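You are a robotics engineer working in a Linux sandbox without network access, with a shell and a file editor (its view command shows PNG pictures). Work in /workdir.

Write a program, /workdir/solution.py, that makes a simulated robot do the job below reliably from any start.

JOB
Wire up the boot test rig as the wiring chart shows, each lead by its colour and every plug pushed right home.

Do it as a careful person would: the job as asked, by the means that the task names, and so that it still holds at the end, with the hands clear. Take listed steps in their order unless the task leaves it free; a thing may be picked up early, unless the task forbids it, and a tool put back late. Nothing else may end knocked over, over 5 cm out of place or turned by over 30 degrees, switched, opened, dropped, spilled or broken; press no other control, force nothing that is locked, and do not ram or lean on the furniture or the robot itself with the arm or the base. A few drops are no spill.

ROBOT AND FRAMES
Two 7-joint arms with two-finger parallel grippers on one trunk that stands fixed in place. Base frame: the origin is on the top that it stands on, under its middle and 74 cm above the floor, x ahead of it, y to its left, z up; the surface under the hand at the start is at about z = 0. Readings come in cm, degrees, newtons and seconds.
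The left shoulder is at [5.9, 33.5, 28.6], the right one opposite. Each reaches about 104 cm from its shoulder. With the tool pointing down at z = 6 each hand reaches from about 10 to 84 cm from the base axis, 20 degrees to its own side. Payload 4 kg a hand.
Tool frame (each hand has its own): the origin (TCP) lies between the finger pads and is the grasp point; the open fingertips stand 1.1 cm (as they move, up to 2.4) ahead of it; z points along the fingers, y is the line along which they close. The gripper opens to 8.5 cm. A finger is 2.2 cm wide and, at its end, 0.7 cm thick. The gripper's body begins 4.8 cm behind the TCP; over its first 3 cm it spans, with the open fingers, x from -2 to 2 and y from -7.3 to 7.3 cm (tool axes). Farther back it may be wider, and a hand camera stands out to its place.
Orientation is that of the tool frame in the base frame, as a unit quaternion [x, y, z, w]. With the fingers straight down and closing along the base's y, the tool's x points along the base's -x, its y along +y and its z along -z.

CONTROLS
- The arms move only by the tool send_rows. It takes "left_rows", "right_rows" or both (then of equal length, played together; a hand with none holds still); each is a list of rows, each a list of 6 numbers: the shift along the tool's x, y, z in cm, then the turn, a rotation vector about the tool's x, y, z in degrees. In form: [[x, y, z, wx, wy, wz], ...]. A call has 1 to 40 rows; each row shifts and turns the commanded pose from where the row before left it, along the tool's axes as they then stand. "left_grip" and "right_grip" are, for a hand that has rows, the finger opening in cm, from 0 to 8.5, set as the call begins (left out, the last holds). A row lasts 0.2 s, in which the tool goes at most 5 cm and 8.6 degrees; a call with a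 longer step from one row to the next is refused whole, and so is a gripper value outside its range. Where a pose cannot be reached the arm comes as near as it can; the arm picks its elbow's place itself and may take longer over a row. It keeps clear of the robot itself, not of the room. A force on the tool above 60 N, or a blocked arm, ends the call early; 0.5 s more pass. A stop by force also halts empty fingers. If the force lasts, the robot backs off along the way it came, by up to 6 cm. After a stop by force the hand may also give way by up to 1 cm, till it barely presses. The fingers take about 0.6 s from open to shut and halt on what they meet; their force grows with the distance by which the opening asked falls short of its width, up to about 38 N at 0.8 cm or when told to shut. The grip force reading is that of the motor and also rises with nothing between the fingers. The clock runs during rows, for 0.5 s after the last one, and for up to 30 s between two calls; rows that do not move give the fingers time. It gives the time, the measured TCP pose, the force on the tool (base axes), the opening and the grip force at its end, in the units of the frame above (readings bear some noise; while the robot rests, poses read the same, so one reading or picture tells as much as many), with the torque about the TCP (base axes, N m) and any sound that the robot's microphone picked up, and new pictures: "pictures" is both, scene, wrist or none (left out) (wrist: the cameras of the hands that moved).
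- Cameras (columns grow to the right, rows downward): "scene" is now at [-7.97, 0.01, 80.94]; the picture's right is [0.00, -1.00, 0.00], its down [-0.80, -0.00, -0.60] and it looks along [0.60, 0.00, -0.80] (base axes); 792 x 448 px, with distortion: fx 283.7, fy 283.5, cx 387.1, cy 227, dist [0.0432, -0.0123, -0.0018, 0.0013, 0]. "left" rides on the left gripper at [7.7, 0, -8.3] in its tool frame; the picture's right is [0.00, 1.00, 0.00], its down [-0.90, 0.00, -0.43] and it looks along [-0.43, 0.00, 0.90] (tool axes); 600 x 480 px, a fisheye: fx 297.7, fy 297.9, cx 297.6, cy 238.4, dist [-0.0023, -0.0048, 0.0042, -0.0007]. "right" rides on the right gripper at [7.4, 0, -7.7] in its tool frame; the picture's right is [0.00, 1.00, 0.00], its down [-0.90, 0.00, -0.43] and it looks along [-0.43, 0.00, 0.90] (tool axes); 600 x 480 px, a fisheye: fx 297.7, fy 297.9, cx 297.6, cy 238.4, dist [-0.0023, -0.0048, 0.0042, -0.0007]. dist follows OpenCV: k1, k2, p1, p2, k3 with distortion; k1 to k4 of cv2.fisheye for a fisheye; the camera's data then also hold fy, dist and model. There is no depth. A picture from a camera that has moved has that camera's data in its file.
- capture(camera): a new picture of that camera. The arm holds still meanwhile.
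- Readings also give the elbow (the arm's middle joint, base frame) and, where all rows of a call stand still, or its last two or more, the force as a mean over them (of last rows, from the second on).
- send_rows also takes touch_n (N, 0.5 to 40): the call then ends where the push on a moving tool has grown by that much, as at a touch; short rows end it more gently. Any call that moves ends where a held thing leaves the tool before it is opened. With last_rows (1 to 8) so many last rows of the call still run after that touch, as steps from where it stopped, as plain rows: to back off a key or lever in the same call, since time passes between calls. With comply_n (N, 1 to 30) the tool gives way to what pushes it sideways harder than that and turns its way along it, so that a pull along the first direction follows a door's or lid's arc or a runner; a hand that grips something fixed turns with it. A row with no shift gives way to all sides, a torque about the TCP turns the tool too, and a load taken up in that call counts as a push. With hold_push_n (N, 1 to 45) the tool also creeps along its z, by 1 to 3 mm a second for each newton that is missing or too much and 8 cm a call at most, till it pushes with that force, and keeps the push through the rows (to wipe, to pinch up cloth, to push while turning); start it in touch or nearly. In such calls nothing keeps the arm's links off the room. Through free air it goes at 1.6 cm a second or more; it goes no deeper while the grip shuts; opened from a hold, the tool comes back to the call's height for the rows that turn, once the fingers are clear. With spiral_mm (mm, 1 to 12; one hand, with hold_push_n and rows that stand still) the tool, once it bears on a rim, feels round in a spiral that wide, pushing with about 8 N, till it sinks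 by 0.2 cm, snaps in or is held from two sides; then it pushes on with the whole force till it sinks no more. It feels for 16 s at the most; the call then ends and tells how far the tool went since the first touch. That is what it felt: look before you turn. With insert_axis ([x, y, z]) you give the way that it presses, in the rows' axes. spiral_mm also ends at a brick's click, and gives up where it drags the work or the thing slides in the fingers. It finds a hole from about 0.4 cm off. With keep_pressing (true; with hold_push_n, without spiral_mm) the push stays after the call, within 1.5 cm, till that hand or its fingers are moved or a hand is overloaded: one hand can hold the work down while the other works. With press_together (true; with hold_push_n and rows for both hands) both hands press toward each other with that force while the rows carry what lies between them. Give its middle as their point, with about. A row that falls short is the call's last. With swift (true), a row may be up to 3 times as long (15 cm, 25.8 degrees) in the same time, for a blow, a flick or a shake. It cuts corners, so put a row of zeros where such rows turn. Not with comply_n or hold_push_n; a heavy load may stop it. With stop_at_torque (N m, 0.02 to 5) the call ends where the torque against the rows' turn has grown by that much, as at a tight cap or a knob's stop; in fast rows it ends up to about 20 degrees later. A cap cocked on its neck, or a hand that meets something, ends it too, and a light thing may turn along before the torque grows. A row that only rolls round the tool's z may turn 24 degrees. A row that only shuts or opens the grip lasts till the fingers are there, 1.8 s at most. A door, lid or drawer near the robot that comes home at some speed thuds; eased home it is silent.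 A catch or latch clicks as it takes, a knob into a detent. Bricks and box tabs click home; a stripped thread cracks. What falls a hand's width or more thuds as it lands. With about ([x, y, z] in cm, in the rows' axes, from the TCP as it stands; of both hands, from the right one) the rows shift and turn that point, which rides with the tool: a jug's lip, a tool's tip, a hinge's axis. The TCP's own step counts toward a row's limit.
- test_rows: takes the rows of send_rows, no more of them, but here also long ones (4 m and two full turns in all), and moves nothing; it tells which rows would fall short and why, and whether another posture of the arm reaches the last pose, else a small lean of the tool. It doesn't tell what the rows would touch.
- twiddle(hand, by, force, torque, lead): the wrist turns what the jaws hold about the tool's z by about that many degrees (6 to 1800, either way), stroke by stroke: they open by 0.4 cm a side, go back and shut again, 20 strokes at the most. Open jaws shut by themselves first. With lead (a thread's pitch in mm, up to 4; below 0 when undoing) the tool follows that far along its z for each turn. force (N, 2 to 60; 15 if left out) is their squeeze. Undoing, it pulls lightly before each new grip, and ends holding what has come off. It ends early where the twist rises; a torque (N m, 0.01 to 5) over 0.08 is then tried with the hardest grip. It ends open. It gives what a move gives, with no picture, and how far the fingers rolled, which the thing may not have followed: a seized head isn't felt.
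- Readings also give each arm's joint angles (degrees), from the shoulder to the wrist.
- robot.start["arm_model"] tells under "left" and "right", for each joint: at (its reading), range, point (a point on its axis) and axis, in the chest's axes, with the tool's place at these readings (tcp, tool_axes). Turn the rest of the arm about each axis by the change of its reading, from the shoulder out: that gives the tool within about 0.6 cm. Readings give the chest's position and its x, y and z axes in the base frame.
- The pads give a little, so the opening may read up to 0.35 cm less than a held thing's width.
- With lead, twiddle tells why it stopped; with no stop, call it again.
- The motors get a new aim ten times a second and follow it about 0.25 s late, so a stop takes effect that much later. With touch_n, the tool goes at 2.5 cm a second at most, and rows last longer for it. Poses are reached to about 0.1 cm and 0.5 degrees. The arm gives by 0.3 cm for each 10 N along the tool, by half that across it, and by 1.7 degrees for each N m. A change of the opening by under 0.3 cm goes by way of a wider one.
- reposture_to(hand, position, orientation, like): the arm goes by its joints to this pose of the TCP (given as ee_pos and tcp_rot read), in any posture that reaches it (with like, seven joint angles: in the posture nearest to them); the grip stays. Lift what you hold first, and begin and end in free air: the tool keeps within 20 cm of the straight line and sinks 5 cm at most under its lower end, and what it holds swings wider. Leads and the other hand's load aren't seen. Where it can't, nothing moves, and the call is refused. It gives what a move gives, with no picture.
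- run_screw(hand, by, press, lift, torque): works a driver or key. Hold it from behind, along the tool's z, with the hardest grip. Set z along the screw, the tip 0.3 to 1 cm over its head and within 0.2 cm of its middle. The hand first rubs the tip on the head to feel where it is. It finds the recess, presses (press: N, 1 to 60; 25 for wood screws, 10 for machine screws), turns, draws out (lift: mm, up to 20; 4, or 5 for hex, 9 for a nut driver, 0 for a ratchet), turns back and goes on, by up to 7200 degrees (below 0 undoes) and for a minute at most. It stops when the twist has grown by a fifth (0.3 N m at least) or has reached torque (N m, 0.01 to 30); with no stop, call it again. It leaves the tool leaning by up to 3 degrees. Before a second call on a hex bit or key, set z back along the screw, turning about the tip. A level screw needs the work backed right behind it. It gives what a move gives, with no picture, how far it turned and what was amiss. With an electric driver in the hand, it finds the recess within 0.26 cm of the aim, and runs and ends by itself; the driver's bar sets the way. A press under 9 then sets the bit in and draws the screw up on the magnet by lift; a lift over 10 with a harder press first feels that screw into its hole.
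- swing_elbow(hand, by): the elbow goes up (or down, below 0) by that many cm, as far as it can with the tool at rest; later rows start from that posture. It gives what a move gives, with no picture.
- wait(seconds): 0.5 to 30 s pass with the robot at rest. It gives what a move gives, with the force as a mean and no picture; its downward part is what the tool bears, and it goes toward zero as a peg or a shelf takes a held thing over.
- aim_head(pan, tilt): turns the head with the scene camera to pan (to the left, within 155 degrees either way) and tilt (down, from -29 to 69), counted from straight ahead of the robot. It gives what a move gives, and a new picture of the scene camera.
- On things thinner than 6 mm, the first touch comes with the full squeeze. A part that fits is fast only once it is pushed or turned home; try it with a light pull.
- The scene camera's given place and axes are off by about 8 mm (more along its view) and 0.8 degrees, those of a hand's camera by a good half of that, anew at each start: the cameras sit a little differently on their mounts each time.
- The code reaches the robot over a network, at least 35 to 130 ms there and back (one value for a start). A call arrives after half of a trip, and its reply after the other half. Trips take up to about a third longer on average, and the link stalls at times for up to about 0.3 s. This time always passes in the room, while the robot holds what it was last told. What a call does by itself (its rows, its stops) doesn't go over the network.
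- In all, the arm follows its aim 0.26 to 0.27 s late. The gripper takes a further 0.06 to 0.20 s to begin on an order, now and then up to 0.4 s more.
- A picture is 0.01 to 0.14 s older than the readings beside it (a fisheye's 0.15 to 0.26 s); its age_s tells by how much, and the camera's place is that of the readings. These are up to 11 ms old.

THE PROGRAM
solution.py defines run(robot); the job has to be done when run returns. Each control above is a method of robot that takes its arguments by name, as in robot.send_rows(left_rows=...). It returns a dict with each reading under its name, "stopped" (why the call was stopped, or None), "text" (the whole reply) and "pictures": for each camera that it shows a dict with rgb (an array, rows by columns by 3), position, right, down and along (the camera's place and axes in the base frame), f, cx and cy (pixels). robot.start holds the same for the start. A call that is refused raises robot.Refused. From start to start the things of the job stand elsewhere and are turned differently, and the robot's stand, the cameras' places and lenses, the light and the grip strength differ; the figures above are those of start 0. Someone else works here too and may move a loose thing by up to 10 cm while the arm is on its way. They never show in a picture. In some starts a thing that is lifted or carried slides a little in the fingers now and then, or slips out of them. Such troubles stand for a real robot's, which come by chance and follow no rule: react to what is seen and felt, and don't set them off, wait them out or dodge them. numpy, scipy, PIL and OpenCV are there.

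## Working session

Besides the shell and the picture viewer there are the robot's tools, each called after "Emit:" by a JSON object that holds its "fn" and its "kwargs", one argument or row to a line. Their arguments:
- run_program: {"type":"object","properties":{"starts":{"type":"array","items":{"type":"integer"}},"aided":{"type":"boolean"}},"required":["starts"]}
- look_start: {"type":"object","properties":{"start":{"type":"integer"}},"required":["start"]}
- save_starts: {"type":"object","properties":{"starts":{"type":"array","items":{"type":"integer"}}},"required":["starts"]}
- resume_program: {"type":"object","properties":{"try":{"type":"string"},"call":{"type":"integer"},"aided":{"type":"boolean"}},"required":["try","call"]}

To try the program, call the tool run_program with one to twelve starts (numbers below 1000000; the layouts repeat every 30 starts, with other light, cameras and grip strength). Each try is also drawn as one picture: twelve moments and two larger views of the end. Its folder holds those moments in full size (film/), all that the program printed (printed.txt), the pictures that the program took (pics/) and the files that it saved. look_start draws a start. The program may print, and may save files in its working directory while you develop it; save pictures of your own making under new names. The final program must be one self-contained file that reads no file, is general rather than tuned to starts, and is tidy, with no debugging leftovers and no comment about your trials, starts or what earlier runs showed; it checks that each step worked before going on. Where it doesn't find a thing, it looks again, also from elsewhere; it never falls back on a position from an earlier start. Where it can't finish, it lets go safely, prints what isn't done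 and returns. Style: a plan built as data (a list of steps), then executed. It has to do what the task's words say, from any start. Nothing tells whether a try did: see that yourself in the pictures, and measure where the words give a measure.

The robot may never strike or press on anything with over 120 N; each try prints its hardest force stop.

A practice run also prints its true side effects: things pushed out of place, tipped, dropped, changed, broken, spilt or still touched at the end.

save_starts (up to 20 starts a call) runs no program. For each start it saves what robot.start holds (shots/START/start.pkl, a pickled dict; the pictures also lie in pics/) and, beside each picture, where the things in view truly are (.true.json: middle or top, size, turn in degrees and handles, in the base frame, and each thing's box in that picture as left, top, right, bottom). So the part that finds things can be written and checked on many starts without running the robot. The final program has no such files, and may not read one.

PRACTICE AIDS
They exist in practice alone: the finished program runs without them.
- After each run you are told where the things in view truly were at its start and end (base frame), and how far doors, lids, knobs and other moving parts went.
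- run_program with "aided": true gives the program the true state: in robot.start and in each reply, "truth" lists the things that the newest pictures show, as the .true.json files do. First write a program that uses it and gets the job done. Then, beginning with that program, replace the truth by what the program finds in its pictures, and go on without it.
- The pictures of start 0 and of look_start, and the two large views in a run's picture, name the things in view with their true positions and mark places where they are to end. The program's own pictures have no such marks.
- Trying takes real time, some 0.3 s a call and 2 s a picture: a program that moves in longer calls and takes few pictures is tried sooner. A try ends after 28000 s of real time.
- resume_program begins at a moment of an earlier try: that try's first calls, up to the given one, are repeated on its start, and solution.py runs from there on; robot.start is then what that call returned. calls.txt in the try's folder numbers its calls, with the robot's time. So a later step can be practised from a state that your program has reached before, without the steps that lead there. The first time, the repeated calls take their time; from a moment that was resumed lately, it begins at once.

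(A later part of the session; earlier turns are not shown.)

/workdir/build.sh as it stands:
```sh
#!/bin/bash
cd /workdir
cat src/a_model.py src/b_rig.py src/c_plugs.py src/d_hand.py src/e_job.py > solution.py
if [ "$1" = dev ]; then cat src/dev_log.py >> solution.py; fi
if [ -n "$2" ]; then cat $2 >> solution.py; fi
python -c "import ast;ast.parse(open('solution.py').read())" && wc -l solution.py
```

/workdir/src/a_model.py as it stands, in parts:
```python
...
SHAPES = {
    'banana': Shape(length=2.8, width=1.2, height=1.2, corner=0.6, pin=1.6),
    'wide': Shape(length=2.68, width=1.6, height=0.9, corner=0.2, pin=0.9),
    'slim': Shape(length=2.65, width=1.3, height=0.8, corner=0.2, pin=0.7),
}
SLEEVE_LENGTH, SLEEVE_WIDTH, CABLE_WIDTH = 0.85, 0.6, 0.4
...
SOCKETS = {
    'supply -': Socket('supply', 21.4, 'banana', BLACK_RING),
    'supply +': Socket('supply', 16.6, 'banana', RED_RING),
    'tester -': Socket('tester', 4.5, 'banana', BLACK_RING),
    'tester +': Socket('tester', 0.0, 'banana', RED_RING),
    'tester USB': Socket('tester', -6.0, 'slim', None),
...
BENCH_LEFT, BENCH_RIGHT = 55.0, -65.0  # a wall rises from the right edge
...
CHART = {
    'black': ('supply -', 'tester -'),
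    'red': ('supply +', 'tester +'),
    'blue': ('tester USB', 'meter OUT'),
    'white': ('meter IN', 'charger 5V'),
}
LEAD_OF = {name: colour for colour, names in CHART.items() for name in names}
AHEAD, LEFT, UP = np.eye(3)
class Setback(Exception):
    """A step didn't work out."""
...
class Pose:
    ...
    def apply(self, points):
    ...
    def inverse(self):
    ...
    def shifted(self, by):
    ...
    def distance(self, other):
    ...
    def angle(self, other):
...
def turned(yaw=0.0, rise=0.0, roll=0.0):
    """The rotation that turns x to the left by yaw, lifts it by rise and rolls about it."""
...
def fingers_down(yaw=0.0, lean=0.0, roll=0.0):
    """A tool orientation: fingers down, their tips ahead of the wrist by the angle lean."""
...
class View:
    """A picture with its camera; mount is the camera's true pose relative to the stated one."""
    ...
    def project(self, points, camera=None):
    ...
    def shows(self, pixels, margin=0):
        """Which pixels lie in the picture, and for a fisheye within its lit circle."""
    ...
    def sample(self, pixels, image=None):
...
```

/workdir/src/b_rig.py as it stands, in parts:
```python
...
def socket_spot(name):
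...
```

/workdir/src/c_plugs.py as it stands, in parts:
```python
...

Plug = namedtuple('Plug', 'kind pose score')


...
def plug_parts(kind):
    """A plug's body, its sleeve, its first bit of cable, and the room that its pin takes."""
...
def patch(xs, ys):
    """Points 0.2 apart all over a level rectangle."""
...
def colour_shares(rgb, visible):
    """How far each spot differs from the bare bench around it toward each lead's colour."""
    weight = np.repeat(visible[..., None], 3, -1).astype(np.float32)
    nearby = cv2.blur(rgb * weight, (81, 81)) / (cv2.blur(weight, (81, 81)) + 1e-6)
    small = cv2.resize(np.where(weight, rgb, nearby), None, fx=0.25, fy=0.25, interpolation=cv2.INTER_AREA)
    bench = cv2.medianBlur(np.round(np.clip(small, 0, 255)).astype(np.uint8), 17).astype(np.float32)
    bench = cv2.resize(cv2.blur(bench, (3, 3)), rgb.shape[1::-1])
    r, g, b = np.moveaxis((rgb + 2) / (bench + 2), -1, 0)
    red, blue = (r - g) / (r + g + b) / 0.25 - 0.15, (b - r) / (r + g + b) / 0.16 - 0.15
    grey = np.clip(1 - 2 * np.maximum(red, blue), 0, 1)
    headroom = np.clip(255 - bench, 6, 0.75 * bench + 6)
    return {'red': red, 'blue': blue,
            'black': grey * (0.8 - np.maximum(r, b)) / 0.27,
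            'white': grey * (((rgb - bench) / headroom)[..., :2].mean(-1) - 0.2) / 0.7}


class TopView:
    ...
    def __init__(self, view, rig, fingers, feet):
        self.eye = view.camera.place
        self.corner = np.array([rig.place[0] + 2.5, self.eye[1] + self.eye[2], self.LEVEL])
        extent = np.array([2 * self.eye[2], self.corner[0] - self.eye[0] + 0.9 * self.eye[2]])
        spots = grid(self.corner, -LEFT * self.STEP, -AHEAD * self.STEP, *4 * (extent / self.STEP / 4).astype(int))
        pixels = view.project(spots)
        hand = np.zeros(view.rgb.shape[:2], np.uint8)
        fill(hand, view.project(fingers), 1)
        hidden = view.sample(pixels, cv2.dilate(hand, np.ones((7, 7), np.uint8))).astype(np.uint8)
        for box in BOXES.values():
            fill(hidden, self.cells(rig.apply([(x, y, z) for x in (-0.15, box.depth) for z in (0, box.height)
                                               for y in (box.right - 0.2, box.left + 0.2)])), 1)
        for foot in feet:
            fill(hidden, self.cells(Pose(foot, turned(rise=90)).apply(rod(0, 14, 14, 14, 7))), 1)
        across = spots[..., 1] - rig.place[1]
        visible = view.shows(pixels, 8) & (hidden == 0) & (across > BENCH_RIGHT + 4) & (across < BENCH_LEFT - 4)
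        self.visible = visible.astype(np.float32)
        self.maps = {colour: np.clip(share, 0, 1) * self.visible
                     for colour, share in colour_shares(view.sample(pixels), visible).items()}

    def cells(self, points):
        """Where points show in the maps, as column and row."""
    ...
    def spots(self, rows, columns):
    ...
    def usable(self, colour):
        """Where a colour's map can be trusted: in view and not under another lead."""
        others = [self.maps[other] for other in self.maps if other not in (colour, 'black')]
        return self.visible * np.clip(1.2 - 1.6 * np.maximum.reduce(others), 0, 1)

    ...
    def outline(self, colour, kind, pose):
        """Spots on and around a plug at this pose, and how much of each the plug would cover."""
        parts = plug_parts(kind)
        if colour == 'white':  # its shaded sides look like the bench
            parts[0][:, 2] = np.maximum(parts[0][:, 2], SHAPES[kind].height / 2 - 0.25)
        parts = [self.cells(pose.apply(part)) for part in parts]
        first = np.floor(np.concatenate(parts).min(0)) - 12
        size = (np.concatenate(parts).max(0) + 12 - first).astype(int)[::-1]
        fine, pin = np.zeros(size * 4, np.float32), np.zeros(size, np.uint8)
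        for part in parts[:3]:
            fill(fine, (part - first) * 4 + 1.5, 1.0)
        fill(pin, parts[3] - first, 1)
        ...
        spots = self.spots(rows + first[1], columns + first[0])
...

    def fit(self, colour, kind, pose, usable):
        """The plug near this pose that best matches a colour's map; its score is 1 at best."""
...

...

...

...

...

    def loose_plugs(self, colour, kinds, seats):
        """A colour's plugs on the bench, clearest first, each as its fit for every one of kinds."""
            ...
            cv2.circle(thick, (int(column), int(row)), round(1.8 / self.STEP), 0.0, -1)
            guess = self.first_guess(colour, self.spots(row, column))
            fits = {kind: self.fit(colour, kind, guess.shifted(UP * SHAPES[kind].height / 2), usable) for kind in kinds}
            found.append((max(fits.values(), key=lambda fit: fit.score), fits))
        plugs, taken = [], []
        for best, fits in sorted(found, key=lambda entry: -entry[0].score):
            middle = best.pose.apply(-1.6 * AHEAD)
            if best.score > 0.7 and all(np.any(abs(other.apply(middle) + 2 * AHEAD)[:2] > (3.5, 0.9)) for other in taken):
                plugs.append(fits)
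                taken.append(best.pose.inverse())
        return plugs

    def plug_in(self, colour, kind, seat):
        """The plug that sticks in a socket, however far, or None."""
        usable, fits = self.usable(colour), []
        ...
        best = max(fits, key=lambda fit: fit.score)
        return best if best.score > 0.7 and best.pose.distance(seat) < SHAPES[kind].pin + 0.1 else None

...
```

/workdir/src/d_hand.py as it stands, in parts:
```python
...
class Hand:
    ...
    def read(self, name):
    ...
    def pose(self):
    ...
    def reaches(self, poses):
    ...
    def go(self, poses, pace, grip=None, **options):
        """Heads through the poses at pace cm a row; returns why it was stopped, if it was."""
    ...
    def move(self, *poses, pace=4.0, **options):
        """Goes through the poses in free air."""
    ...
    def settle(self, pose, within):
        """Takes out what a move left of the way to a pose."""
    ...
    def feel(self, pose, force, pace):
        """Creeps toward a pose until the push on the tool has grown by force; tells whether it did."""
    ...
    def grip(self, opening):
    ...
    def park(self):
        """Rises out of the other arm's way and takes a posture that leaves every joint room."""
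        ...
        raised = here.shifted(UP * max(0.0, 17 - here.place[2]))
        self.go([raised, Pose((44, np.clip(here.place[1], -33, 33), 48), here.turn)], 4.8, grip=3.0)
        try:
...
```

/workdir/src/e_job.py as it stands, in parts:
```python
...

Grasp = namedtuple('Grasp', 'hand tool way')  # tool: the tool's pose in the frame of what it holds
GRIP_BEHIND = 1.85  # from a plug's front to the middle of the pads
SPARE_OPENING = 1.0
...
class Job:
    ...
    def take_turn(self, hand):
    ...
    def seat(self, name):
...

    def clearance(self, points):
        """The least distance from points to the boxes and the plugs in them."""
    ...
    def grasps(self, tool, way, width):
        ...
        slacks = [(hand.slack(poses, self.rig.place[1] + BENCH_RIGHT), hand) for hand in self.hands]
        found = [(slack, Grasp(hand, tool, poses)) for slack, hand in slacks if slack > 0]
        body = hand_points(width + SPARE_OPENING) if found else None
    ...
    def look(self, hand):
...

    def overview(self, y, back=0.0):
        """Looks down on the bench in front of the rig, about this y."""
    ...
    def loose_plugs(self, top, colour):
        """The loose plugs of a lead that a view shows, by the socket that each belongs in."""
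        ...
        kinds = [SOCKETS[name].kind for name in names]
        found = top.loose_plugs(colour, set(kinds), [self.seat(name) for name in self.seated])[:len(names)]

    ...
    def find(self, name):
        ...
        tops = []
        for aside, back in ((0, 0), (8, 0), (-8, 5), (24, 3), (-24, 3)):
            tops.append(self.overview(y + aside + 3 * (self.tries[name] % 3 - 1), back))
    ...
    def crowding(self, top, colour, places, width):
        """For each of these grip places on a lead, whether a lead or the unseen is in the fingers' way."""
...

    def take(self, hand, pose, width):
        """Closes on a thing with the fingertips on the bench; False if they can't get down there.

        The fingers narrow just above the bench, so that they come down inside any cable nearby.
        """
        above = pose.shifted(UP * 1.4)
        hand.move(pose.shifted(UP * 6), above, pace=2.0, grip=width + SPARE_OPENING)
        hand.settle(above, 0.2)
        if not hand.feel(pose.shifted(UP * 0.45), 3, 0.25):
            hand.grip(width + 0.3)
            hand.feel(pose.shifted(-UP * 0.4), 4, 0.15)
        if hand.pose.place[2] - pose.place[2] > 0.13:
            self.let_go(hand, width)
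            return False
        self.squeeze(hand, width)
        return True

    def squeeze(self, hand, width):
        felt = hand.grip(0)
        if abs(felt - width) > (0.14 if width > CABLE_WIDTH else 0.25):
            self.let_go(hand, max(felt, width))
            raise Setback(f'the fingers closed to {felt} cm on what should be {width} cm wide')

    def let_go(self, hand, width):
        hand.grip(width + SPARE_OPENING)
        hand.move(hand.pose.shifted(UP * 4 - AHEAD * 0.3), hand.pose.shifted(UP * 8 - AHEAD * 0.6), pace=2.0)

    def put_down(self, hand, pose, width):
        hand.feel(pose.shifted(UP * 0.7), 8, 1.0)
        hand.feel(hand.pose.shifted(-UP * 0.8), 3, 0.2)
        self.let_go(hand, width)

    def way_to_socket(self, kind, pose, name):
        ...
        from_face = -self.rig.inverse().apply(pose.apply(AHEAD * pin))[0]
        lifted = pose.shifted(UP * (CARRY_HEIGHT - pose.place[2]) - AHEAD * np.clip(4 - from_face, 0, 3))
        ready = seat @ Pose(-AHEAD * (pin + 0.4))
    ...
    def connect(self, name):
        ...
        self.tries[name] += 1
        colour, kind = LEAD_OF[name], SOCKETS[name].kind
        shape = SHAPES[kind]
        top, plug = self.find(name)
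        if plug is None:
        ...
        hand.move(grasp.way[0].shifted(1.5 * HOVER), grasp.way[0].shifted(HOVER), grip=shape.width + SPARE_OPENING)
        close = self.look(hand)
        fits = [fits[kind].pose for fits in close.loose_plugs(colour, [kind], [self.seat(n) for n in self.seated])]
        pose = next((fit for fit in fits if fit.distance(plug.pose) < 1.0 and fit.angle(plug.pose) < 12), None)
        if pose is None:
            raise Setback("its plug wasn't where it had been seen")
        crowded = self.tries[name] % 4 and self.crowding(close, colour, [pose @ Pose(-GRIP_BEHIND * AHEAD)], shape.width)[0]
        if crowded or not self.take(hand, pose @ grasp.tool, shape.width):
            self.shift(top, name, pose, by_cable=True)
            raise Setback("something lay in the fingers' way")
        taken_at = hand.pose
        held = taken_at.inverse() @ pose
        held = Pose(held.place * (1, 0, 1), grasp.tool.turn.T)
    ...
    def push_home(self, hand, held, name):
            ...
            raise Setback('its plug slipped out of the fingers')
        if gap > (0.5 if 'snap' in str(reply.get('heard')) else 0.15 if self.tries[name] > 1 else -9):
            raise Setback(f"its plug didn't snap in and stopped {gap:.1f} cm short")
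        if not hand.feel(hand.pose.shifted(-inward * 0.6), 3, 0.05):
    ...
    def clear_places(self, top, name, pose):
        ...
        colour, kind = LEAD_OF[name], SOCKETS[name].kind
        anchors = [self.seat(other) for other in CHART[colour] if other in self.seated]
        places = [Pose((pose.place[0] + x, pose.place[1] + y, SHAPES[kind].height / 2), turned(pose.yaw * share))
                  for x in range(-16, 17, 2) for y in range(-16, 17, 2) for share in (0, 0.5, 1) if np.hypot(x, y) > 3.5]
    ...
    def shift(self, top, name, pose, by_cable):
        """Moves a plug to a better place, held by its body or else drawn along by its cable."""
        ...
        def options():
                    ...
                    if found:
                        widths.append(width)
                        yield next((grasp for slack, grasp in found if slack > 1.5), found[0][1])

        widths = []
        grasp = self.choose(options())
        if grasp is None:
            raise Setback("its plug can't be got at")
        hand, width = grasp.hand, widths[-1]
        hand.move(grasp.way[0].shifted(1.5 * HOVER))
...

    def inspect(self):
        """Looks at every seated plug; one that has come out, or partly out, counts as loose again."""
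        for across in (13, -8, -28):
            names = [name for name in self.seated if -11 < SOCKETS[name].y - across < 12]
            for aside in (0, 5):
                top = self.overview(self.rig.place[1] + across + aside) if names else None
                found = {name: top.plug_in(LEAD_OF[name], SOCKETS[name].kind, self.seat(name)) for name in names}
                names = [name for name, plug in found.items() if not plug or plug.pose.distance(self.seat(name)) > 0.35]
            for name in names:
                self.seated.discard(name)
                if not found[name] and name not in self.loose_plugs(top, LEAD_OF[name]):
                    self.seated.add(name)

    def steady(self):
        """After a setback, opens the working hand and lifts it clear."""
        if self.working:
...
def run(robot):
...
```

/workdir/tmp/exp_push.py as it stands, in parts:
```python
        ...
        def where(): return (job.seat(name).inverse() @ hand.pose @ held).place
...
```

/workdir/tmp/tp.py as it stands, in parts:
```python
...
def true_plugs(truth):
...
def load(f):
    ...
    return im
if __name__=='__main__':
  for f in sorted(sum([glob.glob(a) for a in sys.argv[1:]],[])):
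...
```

```bash
cd /workdir; cat > tmp/zoom.py <<'EOF'
# usage: zoom.py out colour run:n:x:y ...   -> rectified rgb + map + true/fit outline
import sys
args=sys.argv[1:]; sys.argv=sys.argv[:1]
exec(open('tmp/tp.py').read().split("if __name__")[0])
out,colour=args[:2]; tiles=[]
for a in args[2:]:
    run,n,*xy=a.split(':'); d=load(f'runs/{run}/snap_{int(n):03d}.pkl'); top=d['top']; v=d['view']
    T=[t for t in true_plugs(d['pic']['truth']) if t[0]==colour]
    c=np.array([float(xy[0]),float(xy[1]),0.5]) if len(xy)==2 else None
    t=min(T,key=lambda t:np.linalg.norm(t[2].place-c)) if c is not None else [t for t in T if t[1]==xy[0]][0]
    mid=top.cells(t[2].apply(-1.6*AHEAD)) if c is None else top.cells(c); S=3; H=45
    r,cc=np.mgrid[-H*S:H*S,-H*S:H*S]/S; r=r+mid[1]; cc=cc+mid[0]
    rgb=v.sample(v.project(top.spots(r,cc)))[...,::-1].astype(np.uint8).copy()
    m=np.repeat(map_coordinates(top.maps[colour]*200+55*top.visible,[r,cc],order=1)[...,None],3,-1).astype(np.uint8).copy()
    def dr(pose,kind,col):
        for part in plug_parts(kind)[:2]:
            cv2.polylines(m,[cv2.convexHull(np.round((top.cells(pose.apply(part))-mid+H)*S*16).astype(np.int32))],True,col,1,cv2.LINE_AA,4)
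    for tt in T: dr(tt[2],tt[1],(0,255,0))
    for fits in top.loose_plugs(colour,sorted({SOCKETS[k].kind for k in CHART[colour]}),[d['rigp']@Pose(socket_spot(k)) for k in d['seated']]):
        p=max(fits.values(),key=lambda p:p.score); dr(p.pose,p.kind,(0,0,255))
    cv2.putText(rgb,f'{run[-7:]}:{n}',(3,14),0,0.5,(0,255,255),1)
    tiles.append(np.vstack([rgb,m]))
cols=5
while len(tiles)%cols: tiles.append(np.zeros_like(tiles[0]))
cv2.imwrite(out,np.vstack([np.hstack(tiles[i:i+cols]) for i in range(0,len(tiles),cols)]))
EOF
python tmp/zoom.py tmp/a.png black 008_start1:55:34.5:25.4 015_start2:17:28.7:15.5 015_start7:16:32:14.2 015_start8:15:21.9:12.9 015_start2:35:21.4:3 014_start0:29:35.4:30.5 014_start0:25:36:32.7 015_start22:31:25:25 015_start8:31:26:4 015_start15:23:39.5:18.7; python tmp/zoom.py tmp/b.png white 014_start0:15:wide 015_start22:11:wide 015_start22:14:wide 015_start22:15:wide 015_start18:22:wide 014_start0:15:slim 015_start22:11:slim 015_start22:14:slim 015_start18:12:15:11 015_start18:22:slim
```

```text
(no output)
```

View /workdir/tmp/a.png

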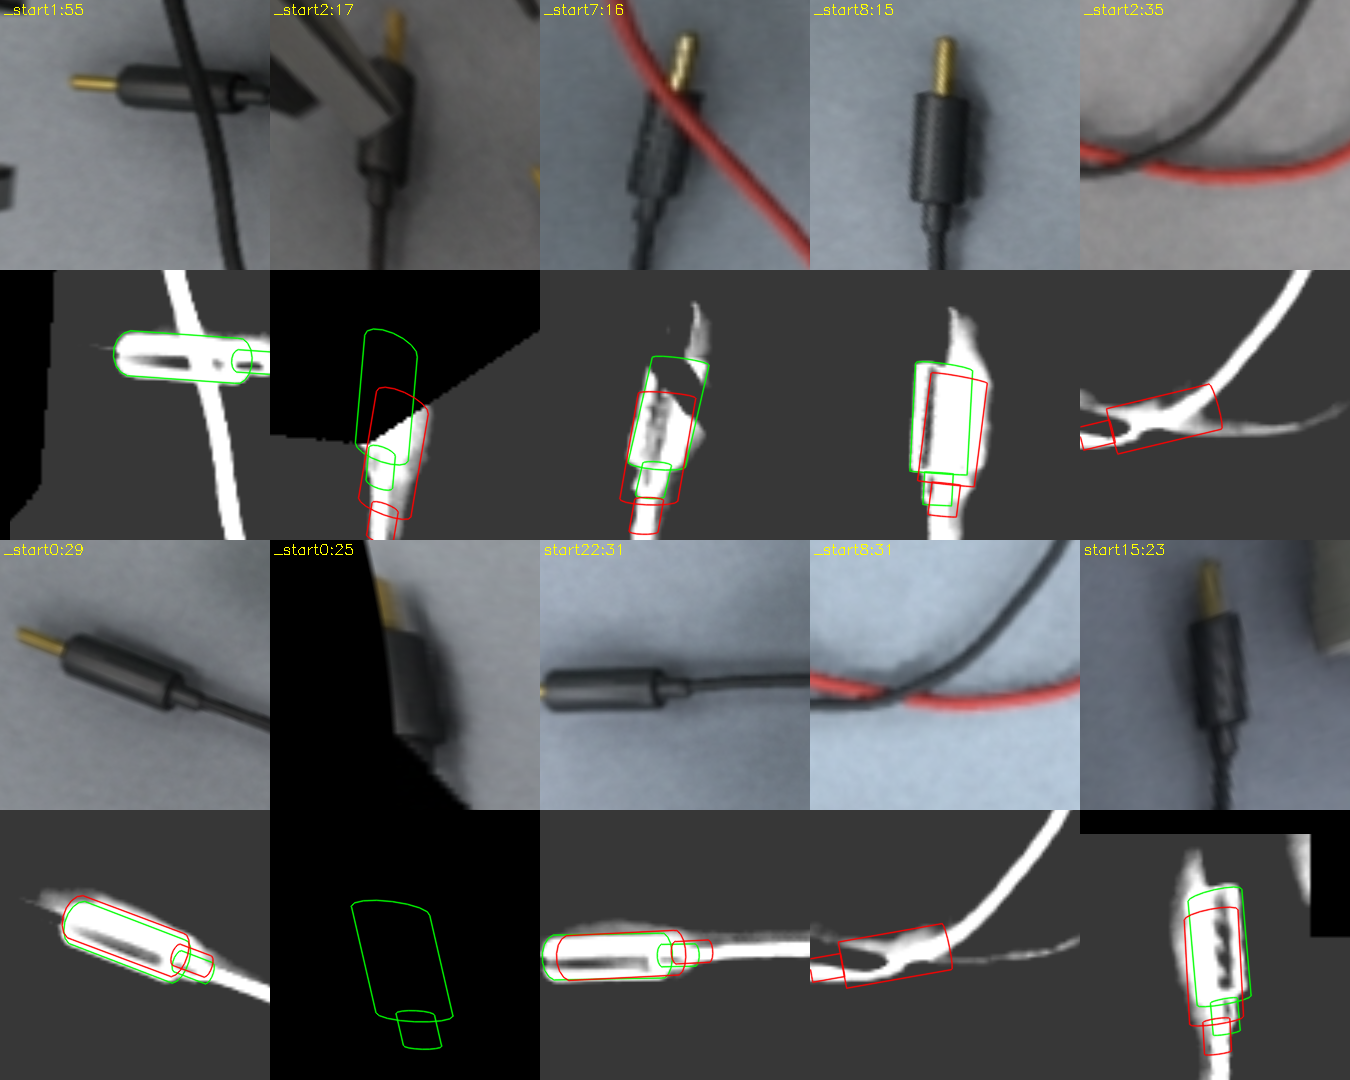

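View /workdir/tmp/b.png

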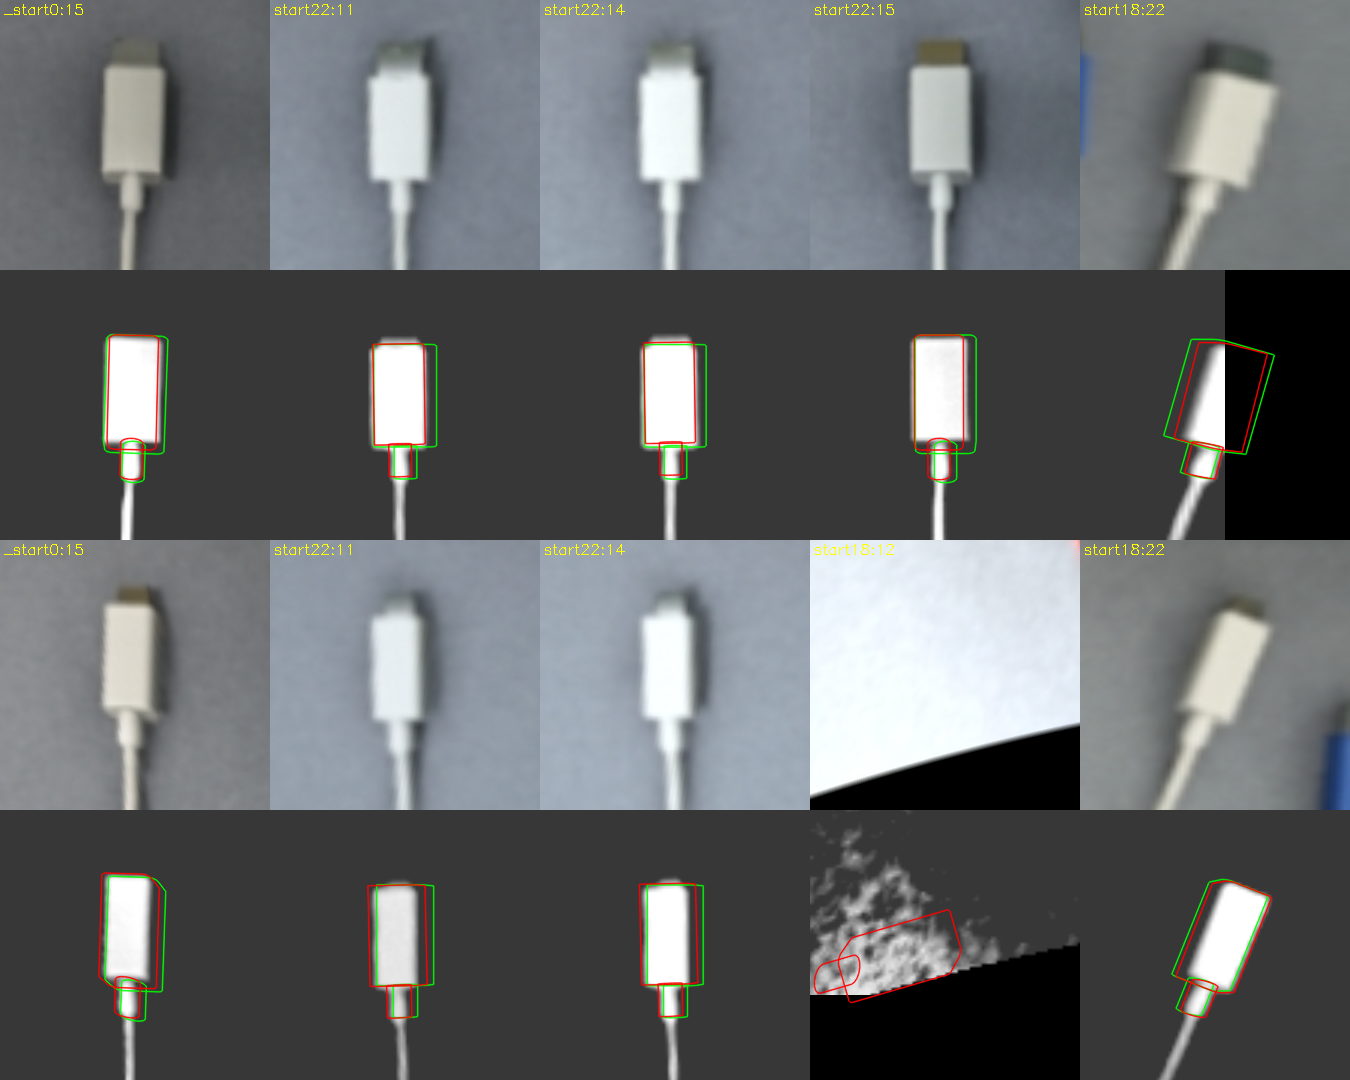

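```bash
cd /workdir; cat > tmp/gold.py <<'EOF'
import sys
args=sys.argv[1:]; sys.argv=sys.argv[:1]
exec(open('tmp/tp.py').read().split("if __name__")[0])
rows=[]
for f in sorted(glob.glob('runs/008*/snap*')+glob.glob('runs/01[45]*/snap*')):
    d=pickle.load(open(f,'rb'))
    if d['mount'] is None or d['tool'][0][2]<8 or d['width']<1.9: continue
    v=View(d['pic'],Pose(*d['mount']))
    for t in true_plugs(d['pic']['truth']):
        if t[1]!='banana' or t[2].place[2]>1: continue
        ys=np.arange(-0.5,0.51,0.1)
        px=v.project(t[2].apply(np.array([[(x,y,0) for x in np.arange(0.7,1.4,0.1)] for y in ys])))
        if not v.shows(px,10).all() or px[...,1].max()>262: continue
        bench=np.median(v.sample(v.project(t[2].apply(np.array([[(x,y,0) for x in np.arange(0,3,0.3)] for y in (-1.6,-1.2,1.2,1.6)])))).reshape(-1,3),0)
        q=(v.sample(px)+2)/(bench+2); r,g,b=np.moveaxis(q,-1,0)
        gold=((g-b)/(r+g+b)).mean(1); i=gold.argmax()
        rows.append((f[5:16],t[0],gold.max(),(gold>gold.max()/2).sum(),q[i].mean(0),((r-g)/(r+g+b)).mean(1)[i]))
import collections
by=collections.defaultdict(list)
for r in rows: by[r[0]].append(r)
for k,v in by.items(): print(k,len(v),np.percentile([r[2] for r in v],[0,10,50,90]),np.median([r[3] for r in v]),np.median([r[4] for r in v],0),np.percentile([r[5] for r in v],[10,50,90]))
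EOF
python tmp/gold.py
```

```text
008_start1/ 34 [0.08 0.1  0.15 0.19] 5.0 [0.78 0.67 0.39] [0.04 0.06 0.08]
008_start2/ 35 [0.08 0.1  0.14 0.18] 5.0 [0.87 0.74 0.45] [0.05 0.06 0.08]
008_start7/ 30 [0.11 0.12 0.15 0.17] 5.0 [0.77 0.64 0.38] [0.05 0.06 0.09]
014_start0/ 40 [0.11 0.12 0.16 0.18] 5.0 [0.79 0.67 0.37] [0.05 0.07 0.08]
015_start15 21 [0.11 0.13 0.15 0.19] 4.0 [0.96 0.83 0.46] [0.05 0.06 0.07]
015_start18 31 [0.05 0.08 0.13 0.18] 5.0 [0.82 0.71 0.47] [0.04 0.04 0.07]
015_start2/ 27 [0.06 0.11 0.15 0.18] 5.0 [0.96 0.86 0.53] [0.04 0.06 0.08]
015_start22 51 [0.05 0.07 0.11 0.17] 5.0 [0.81 0.71 0.5 ] [0.03 0.04 0.07]
015_start7/ 27 [0.11 0.12 0.16 0.19] 5.0 [0.8  0.66 0.39] [0.05 0.06 0.07]
015_start8/ 28 [0.07 0.08 0.11 0.18] 5.0 [0.77 0.67 0.45] [0.04 0.05 0.07]
```

```bash
cd /workdir; python - <<'EOF'
p='src/c_plugs.py'; s=open(p).read()
def rep(a,b):
    global s
    assert s.count(a)==1,(s.count(a),a)
    s=s.replace(a,b)
rep('''    """How far each spot differs from the bare bench around it toward each lead's colour."""''',
    '''    """How far each spot differs from the bench around it toward each lead's colour and toward gold."""''')
rep('''    return {'red': red, 'blue': blue,
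            'black': grey * (0.8 - np.maximum(r, b)) / 0.27,
''','''    dark = np.clip(grey * (0.8 - np.maximum(r, b)) / 0.27, 0, 1)
    glint = cv2.getStructuringElement(cv2.MORPH_ELLIPSE, (7, 7))
    return {'red': red, 'blue': blue, 'gold': (g - b) / (r + g + b) / 0.07 - 0.15,
            'black': cv2.morphologyEx(dark, cv2.MORPH_CLOSE, glint),
''')
rep("self.corner = np.array([rig.place[0] + 2.5,","self.corner = np.array([rig.place[0] + 10,")
rep("others = [self.maps[other] for other in self.maps if other not in (colour, 'black')]",
    "others = [self.maps[other] for other in CHART if other not in (colour, 'black')]")
rep('''        if colour == 'white':  # its shaded sides look like the bench
''','''        if colour == 'white':  # its shaded sides and edges look like the bench
            parts[0][:, 1] *= 0.92
''')
a=s.index("    def fit(self"); b=s.index("    def loose_plugs")
s=s[:a]+'''    def marks(self, colour, kind, pose, usable):
        """What should show of a plug at this pose: its body in its colour, a banana's pin in gold."""
        spots, cover = self.outline(colour, kind, pose)
        marks = [Mark(self.maps[colour], spots, cover, self.read(usable, spots))]
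        if kind == 'banana':
            flat = patch((0.6, 2.2), (-0.7, 0.7))
            outside = np.maximum(abs(flat[:, 1]) - 0.22, flat[:, 0] - SHAPES[kind].pin)
            spots = pose.apply(flat)
            marks.append(Mark(self.maps['gold'], spots, np.clip(0.5 - outside / 0.2, 0, 1),
                              4 * self.read(usable, spots)))
        return marks

    def fit(self, colour, kind, pose, usable):
        """The plug near this pose that best matches the maps; its score is 1 at best."""
        def moved(values):
            return middle @ Pose((*values[:2], 0), turned(values[2] * 30)) @ middle.inverse()

        def misses(values):
            return np.concatenate([mark.weight * (self.read(mark.map, moved(values).apply(mark.spots)) - mark.cover)
                                   for mark in marks] + [values])

        for _ in range(2):
            marks, middle = self.marks(colour, kind, pose, usable), Pose(pose.apply(-1.6 * AHEAD))
            best = least_squares(misses, np.zeros(3), max_nfev=12)
            pose = moved(best.x) @ pose
        seen = sum(np.sum((mark.weight * mark.cover) ** 2) for mark in marks)
        return Plug(kind, pose, (seen - 2 * best.cost) / max(seen, 0.8 * np.sum(marks[0].cover ** 2)))

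    def first_guess(self, colour, spot, banana):
        """The rough pose of a plug whose body shows at a spot, by its cable and its pin."""
        flat = patch((-4.8, 1.2), (-1.0, 1.0))
        plug = (flat[:, 0] < 0) & (abs(flat[:, 1]) < np.where(flat[:, 0] > -2.7, 0.7, 0.3))
        pin = (flat[:, 0] > 0.3) & (abs(flat[:, 1]) < 0.3)
        guesses = [Pose(spot, turned(yaw)) @ Pose((ahead, aside, 0)) for yaw in range(0, 360, 10)
                   for ahead in np.arange(0.4, 2.5, 0.4) for aside in (-0.25, 0, 0.25)]
        spots = np.array([guess.apply(flat) for guess in guesses])
        misses = np.sum((self.read(self.maps[colour], spots) - plug) ** 2, -1)
        misses -= 3 * banana * self.read(self.maps['gold'], spots[:, pin]).sum(-1)
        return guesses[np.argmin(misses)].shifted(-UP * self.LEVEL)

'''+s[b:]
rep("guess = self.first_guess(colour, self.spots(row, column))","guess = self.first_guess(colour, self.spots(row, column), 'banana' in kinds)")
rep("Plug = namedtuple('Plug', 'kind pose score')","Plug = namedtuple('Plug', 'kind pose score')\nMark = namedtuple('Mark', 'map spots cover weight')")
open(p,'w').write(s)
EOF
cat > tmp/stat.sh <<'EOF'
cd /workdir; rm -f tmp/top_*.png
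A=("$@"); [ ${#A[@]} = 0 ] && A=(runs/008_start1 runs/014* runs/015*)
printf '%s/snap*\n' "${A[@]}" | xargs -P2 -I{} sh -c 'python tmp/tp.py "{}" > tmp/o_$(echo "{}" | cut -d/ -f2).txt'
cat $(for a in "${A[@]}"; do echo tmp/o_$(basename $a).txt; done) > tmp/o.txt
grep -E 'FALSE|KIND|MISSED' tmp/o.txt
python - <<'PY'
import re,numpy as np,collections
np.set_printoptions(precision=2,suppress=True)
by=collections.defaultdict(list)
for l in open('/workdir/tmp/o.txt'):
    m=re.match(r"(\S+) (\d+) ok (\w+) (\w+) (\{.*\}) \[(.*?)\] (\S+) h(\d+) a(\d+)",l)
    if m:
        sc=eval(m[5]); e=list(map(float,m[6].split())); mg=sc[m[4]]-max([v for k,v in sc.items() if k!=m[4]] or [0])
        by[m[3],m[4]].append([sc[m[4]],mg,*e,float(m[7])])
for k,v in sorted(by.items()):
    v=np.array(v); print(k,len(v),*[f'{n} {np.percentile(v[:,i],[0,5,50,95,100])}' for i,n in enumerate(['score','margin','x','y','yaw'])])
PY
EOF
sed -i 's/f\[5:15\]/f.split("\/")[1]/g; s/f\.split("\/")\[1\]\.strip("\/")/f.split(chr(47))[1]/' tmp/tp.py; grep -n imwrite tmp/tp.py; time bash tmp/stat.sh
```

```text
49:    cv2.imwrite(f'tmp/top_{f.split(chr(47))[1]}_{f[-7:-4]}.png',im); print('   t',round(time.time()-t0,2))
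014_start0 023 FALSE black banana {'banana': 0.73} [-1.63 -0.39] -3.0 h18 a46 [35.38 32.18  0.6 ]
015_start15 013 FALSE black banana {'banana': 0.73} [-1.3   0.09] 1.0 h27 a17 [39.49 18.76  0.6 ]
015_start15 018 FALSE black banana {'banana': 0.78} [-1.15  0.06] 0.4 h26 a18 [39.65 18.74  0.6 ]
015_start15 021 FALSE black banana {'banana': 0.7} [-1.28  0.09] 3.2 h27 a15 [38.71 27.77  0.6 ]
015_start15 041 FALSE red banana {'banana': 0.85} [-0.1   4.03] 5.3 h27 a41 [39.9  11.13  0.6 ]
015_start15 042 FALSE blue slim {'slim': 0.86, 'wide': 0.81} [-0.01  4.51] 2.9 h27 a43 [ 39.92 -10.99   0.4 ]
015_start15 043 FALSE blue slim {'slim': 0.85, 'wide': 0.83} [0.05 3.53] 3.2 h27 a37 [ 39.98 -11.97   0.4 ]
015_start15 044 FALSE red banana {'banana': 0.77} [-0.6  1.2] 6.0 h26 a17 [39.4  8.3  0.6]
015_start15 044 FALSE blue slim {'slim': 0.89, 'wide': 0.87} [ 0.21 -3.91] -0.3 h26 a39 [ 40.14 -19.41   0.4 ]
015_start15 049 FALSE blue slim {'slim': 0.87, 'wide': 0.81} [-0.01  4.38] 5.4 h26 a43 [ 39.92 -11.12   0.4 ]
015_start15 050 FALSE blue slim {'slim': 0.85, 'wide': 0.82} [-0.03  3.41] 4.7 h27 a37 [ 39.9  -12.09   0.4 ]
015_start15 051 FALSE blue slim {'slim': 0.73, 'wide': 0.63} [-0.56  1.24] 6.4 h27 a17 [ 39.37 -14.26   0.4 ]
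015_start15 056 FALSE blue slim {'slim': 0.86, 'wide': 0.83} [0.06 4.39] 4.5 h27 a43 [ 39.99 -11.11   0.4 ]
015_start15 057 FALSE blue slim {'slim': 0.84, 'wide': 0.82} [0.05 3.48] 4.6 h26 a37 [ 39.98 -12.02   0.4 ]
015_start2 017 FALSE black banana {'banana': 0.86} [-1.51 -0.4 ] -4.3 h19 a39 [28.65 15.54  0.6 ]
015_start2 025 FALSE black banana {'banana': 0.72} [  3.67 -29.76] -0.8 h19 a49 [ 38.67 -29.76   0.6 ]
015_start7 011 MISSED blue slim [25.53 -4.45  0.5 ]
015_start7 040 FALSE red banana {'banana': 0.85} [-0.11  4.06] 5.7 h27 a41 [39.82 16.18  0.6 ]
015_start7 043 FALSE red banana {'banana': 0.85} [-0.29  1.26] 4.4 h27 a18 [39.69 13.38  0.6 ]
015_start7 047 FALSE red banana {'banana': 0.85} [-0.15  4.11] 5.4 h27 a41 [39.77 16.22  0.6 ]
015_start7 054 FALSE red banana {'banana': 0.87} [-0.09  3.99] 6.0 h27 a41 [39.84 16.11  0.6 ]
('black', 'banana') 108 score [0.74 0.78 0.94 0.98 0.99] margin [0.74 0.78 0.94 0.98 0.99] x [-0.19 -0.08  0.03  0.15  0.21] y [-0.16 -0.13 -0.01  0.1   0.21] yaw [-2.7  -0.96  0.85  2.9   3.4 ]
('blue', 'slim') 82 score [0.81 0.96 0.99 0.99 1.  ] margin [0.02 0.06 0.09 0.12 0.16] x [-0.14 -0.11  0.    0.13  0.36] y [-0.14 -0.06  0.06  0.18  0.26] yaw [-2.7  -0.79  0.6   3.37  4.9 ]
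('blue', 'wide') 70 score [0.97 0.98 0.99 0.99 0.99] margin [0.01 0.06 0.1  0.17 0.22] x [-0.24 -0.17 -0.04  0.13  0.21] y [-0.13 -0.07  0.04  0.14  0.16] yaw [-2.7  -1.9  -0.25  1.2   1.6 ]
('red', 'banana') 121 score [0.79 0.89 0.97 0.99 0.99] margin [0.79 0.89 0.97 0.99 0.99] x [-0.15 -0.11  0.02  0.12  0.21] y [-0.1  -0.04  0.06  0.14  0.23] yaw [-1.7 -0.8  0.   2.2  5.8]
('white', 'slim') 68 score [0.71 0.87 0.95 0.98 0.98] margin [0.01 0.06 0.1  0.13 0.2 ] x [-0.21 -0.1   0.08  0.35  0.41] y [-0.1  -0.07  0.07  0.18  0.21] yaw [-1.   -0.56  0.5   1.2   1.4 ]
('white', 'wide') 44 score [0.92 0.95 0.97 0.98 0.99] margin [0.05 0.07 0.11 0.15 0.18] x [-0.12 -0.11  0.02  0.21  0.34] y [-0.09 -0.05  0.04  0.15  0.19] yaw [-1.1  -0.58  0.2   1.34  1.8 ]
real	1m6.812s
user	2m5.990s
sys	0m1.400s
```

```bash
cd /workdir; python - <<'EOF'
def edit(p,pairs):
    s=open(p).read()
    for a,b in pairs:
        if isinstance(a,tuple):
            i=s.index(a[0]); j=s.index(a[1],i); s=s[:i]+b+s[j:]
        else:
            assert s.count(a)==1,(s.count(a),a); s=s.replace(a,b)
    open(p,'w').write(s)
edit('src/c_plugs.py',[
(("        plugs, taken = [], []","    def plug_in"),'''        plugs, taken = [], []
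        for best, fits in sorted(found, key=lambda entry: -entry[0].score):
            front, middle = best.pose.apply([0.4 * AHEAD, -1.6 * AHEAD])
            repeated = any(np.all(abs(other.apply(middle) + 2 * AHEAD)[:2] < (3.5, 0.9)) for other in taken)
            if best.score > 0.7 and self.read(self.visible, [front])[0] > 0.5 and not repeated:
                plugs.append(fits)
                taken.append(best.pose.inverse())
        return plugs

'''),
("return best if best.score > 0.7 and best.pose.distance(seat)","return best if best.score > 0.6 and best.pose.distance(seat)"),
])
edit('src/d_hand.py',[
("        self.go([raised, Pose((44, np.clip(here.place[1], -33, 33), 48), here.turn)], 4.8, grip=3.0)",
 "        across = np.clip(here.place[1] * self.outward, 0, 33) * self.outward\n        self.go([raised, Pose((42, across, 40), here.turn)], 4.8, grip=3.0)"),
])
edit('src/e_job.py',[
("Grasp = namedtuple('Grasp', 'hand tool way')  # tool: the tool's pose in the frame of what it holds",
 "Grasp = namedtuple('Grasp', 'hand tool way width')  # tool: its pose in the frame of what it holds"),
("Grasp(hand, tool, poses))","Grasp(hand, tool, poses, width))"),
(("    def overview(self","    def loose_plugs"),'''    def overview(self, y, back=0.0, lean=-20):
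        """Looks down on the bench in front of the rig, about this y."""
        y = float(np.clip(y, max(-40, self.rig.place[1] + BENCH_RIGHT + 24), 40))
        hand = self.take_turn(max(self.hands, key=lambda hand: y * hand.outward + 28 * (hand is self.working)))
        turn = fingers_down(np.clip(y * hand.outward - 20, 0, 20) * hand.outward, lean)
        pose = Pose((self.rig.place[0] - 1 - back, y, 17 + max(0, back)), turn)
        raised = hand.pose.shifted(UP * max(0.0, 16 - hand.pose.place[2]))
        if not hand.reaches([raised, pose]):
            hand.park()
            raised = hand.pose
        hand.move(raised, pose, pace=4.8, grip=2.6)
        return self.look(hand)

'''),
("for aside, back in ((0, 0), (8, 0), (-8, 5), (24, 3), (-24, 3)):","for aside, back in ((0, 0), (8, -4), (-8, 5), (24, 3), (-24, 3), (-8, -4)):"),
(("    def take(self","    def put_down"),'''    def take(self, hand, pose, width):
        """Closes on a thing with the fingertips on the bench; False if they can't get down there.

        The fingers narrow just above the bench, so that they come down inside any cable nearby.
        Where they catch on the thing's own edge, a nudge from both sides centres it.
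        """
        above = pose.shifted(UP * 1.4)
        hand.move(pose.shifted(UP * 6), above, pace=2.0, grip=width + SPARE_OPENING)
        hand.settle(above, 0.2)
        hand.feel(pose.shifted(UP * 0.4), 3, 0.25)
        for openings in ([width + 0.3], [width, width + 0.35]):
            for opening in openings:
                hand.grip(opening)
            hand.feel(pose.shifted(-UP * 0.4), 4, 0.15)
            if hand.pose.place[2] - pose.place[2] < 0.14:
                self.squeeze(hand, width)
                return True
        self.let_go(hand, width)
        return False

    def squeeze(self, hand, width):
        felt = hand.grip(0)
        if abs(felt - width) > (0.14 if width > CABLE_WIDTH else 0.35):
            self.let_go(hand, max(felt, width))
            raise Setback(f'the fingers closed to {felt} cm on what should be {width} cm wide')

    def let_go(self, hand, width):
        hand.grip(width + SPARE_OPENING)
        hand.go([hand.pose.shifted(UP * 8 - AHEAD * 0.6)], 2.0)

'''),
("AHEAD * np.clip(4 - from_face, 0, 3))","AHEAD * max(0.0, 4 - from_face))"),
(("        close = self.look(hand)","        taken_at = hand.pose"),'''        close = self.look(hand)
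        poses = [fits[kind].pose for fits in close.loose_plugs(colour, [kind], self.taken_seats())]
        pose = next((pose for pose in poses if pose.distance(plug.pose) < 1.2 and pose.angle(plug.pose) < 12), None)
        if pose is None:
            raise Setback("its plug wasn't where it had been seen")
        wary = self.tries[name] < 4
        crowded = wary and self.crowding(close, colour, [pose @ Pose(-GRIP_BEHIND * AHEAD)], shape.width)[0]
        if crowded or not self.take(hand, pose @ grasp.tool, shape.width):
            self.shift(top, name, pose, by_cable=True)
            raise Setback("something lay in the fingers' way")
'''),
("top.loose_plugs(colour, set(kinds), [self.seat(name) for name in self.seated])","top.loose_plugs(colour, set(kinds), self.taken_seats())"),
("    def clearance(self, points):",'''    def taken_seats(self, names=SOCKETS):
        return [self.seat(name) for name in names if name in self.seated]

    def clearance(self, points):'''),
('''        if gap > (0.5 if 'snap' in str(reply.get('heard')) else 0.15 if self.tries[name] > 1 else -9):
''','''        maybe_home_before = self.tries[name] > 1 and gap < 0.2
        if 'snap' not in str(reply.get('heard')) and not maybe_home_before:
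'''),
('''        colour, kind = LEAD_OF[name], SOCKETS[name].kind
        anchors = [self.seat(other) for other in CHART[colour] if other in self.seated]
''','''        colour, kind = LEAD_OF[name], SOCKETS[name].kind
        anchors = self.taken_seats(CHART[colour])
'''),
('''        anchors = [self.seat(other) for other in CHART[colour] if other in self.seated]
        rear''','''        anchors = self.taken_seats(CHART[colour])
        rear'''),
("                        widths.append(width)\n",""),
("        widths = []\n",""),
("hand, width = grasp.hand, widths[-1]","hand, width = grasp.hand, grasp.width"),
(("    def inspect(self","    def steady"),'''    def inspect(self):
        """Looks at every seated plug; one that has come out, or partly out, counts as loose again."""
        def is_home(top, name):
            plug = top.plug_in(LEAD_OF[name], SOCKETS[name].kind, self.seat(name))
            return plug and plug.pose.distance(self.seat(name)) < 0.35

        for across in (13, -8, -28):
            doubtful = {name for name in self.seated if -9 < SOCKETS[name].y - across <= 10}
            for aside in (0, 5, -5):
                if doubtful:
                    top = self.overview(self.rig.place[1] + across + aside, back=-4, lean=-5)
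                    doubtful = {name for name in doubtful if not is_home(top, name)}
            self.seated -= doubtful

'''),
])
EOF
python - <<'EOF'
import sys; sys.path.insert(0,'/workdir')
ys=[21.4,16.6,4.5,0,-6,-17.1,-21.9,-34]
for a in (13,-8,-28): print(a,[y for y in ys if -9<y-a<=10])
EOF
```

```text
13 [21.4, 16.6, 4.5]
-8 [0, -6]
-28 [-21.9, -34]
```

```bash
cd /workdir; cat > tmp/ed.py <<'EOF'
def edit(p,pairs):
    s=open(p).read()
    for a,b in pairs:
        if isinstance(a,tuple):
            i=s.index(a[0]); j=s.index(a[1],i); s=s[:i]+b+s[j:]
        else:
            assert s.count(a)==1,(s.count(a),a); s=s.replace(a,b)
    open(p,'w').write(s)
EOF
python - <<'EOF'
exec(open('tmp/ed.py').read())
edit('src/e_job.py',[
(("    def inspect(self","    def steady"),'''    def shows_home(self, top, name):
        seat = self.seat(name)
        plug = abs(seat.place[1] - top.eye[1]) < 12 and top.plug_in(LEAD_OF[name], SOCKETS[name].kind, seat)
        return bool(plug) and plug.pose.distance(seat) < 0.35

    def inspect(self):
        """Looks at every seated plug; one that has come out, or partly out, counts as loose again."""
        doubtful = set(self.seated)
        for name in SOCKETS:
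            for aside in (-7, 0, 5):
                if name in doubtful:
                    top = self.overview(self.seat(name).place[1] + aside, back=-4, lean=-5)
                    doubtful = {other for other in doubtful if not self.shows_home(top, other)}
        self.seated -= doubtful

''')])
EOF
./build.sh dev; python -c "import solution"
```

```text
1166 solution.py
```

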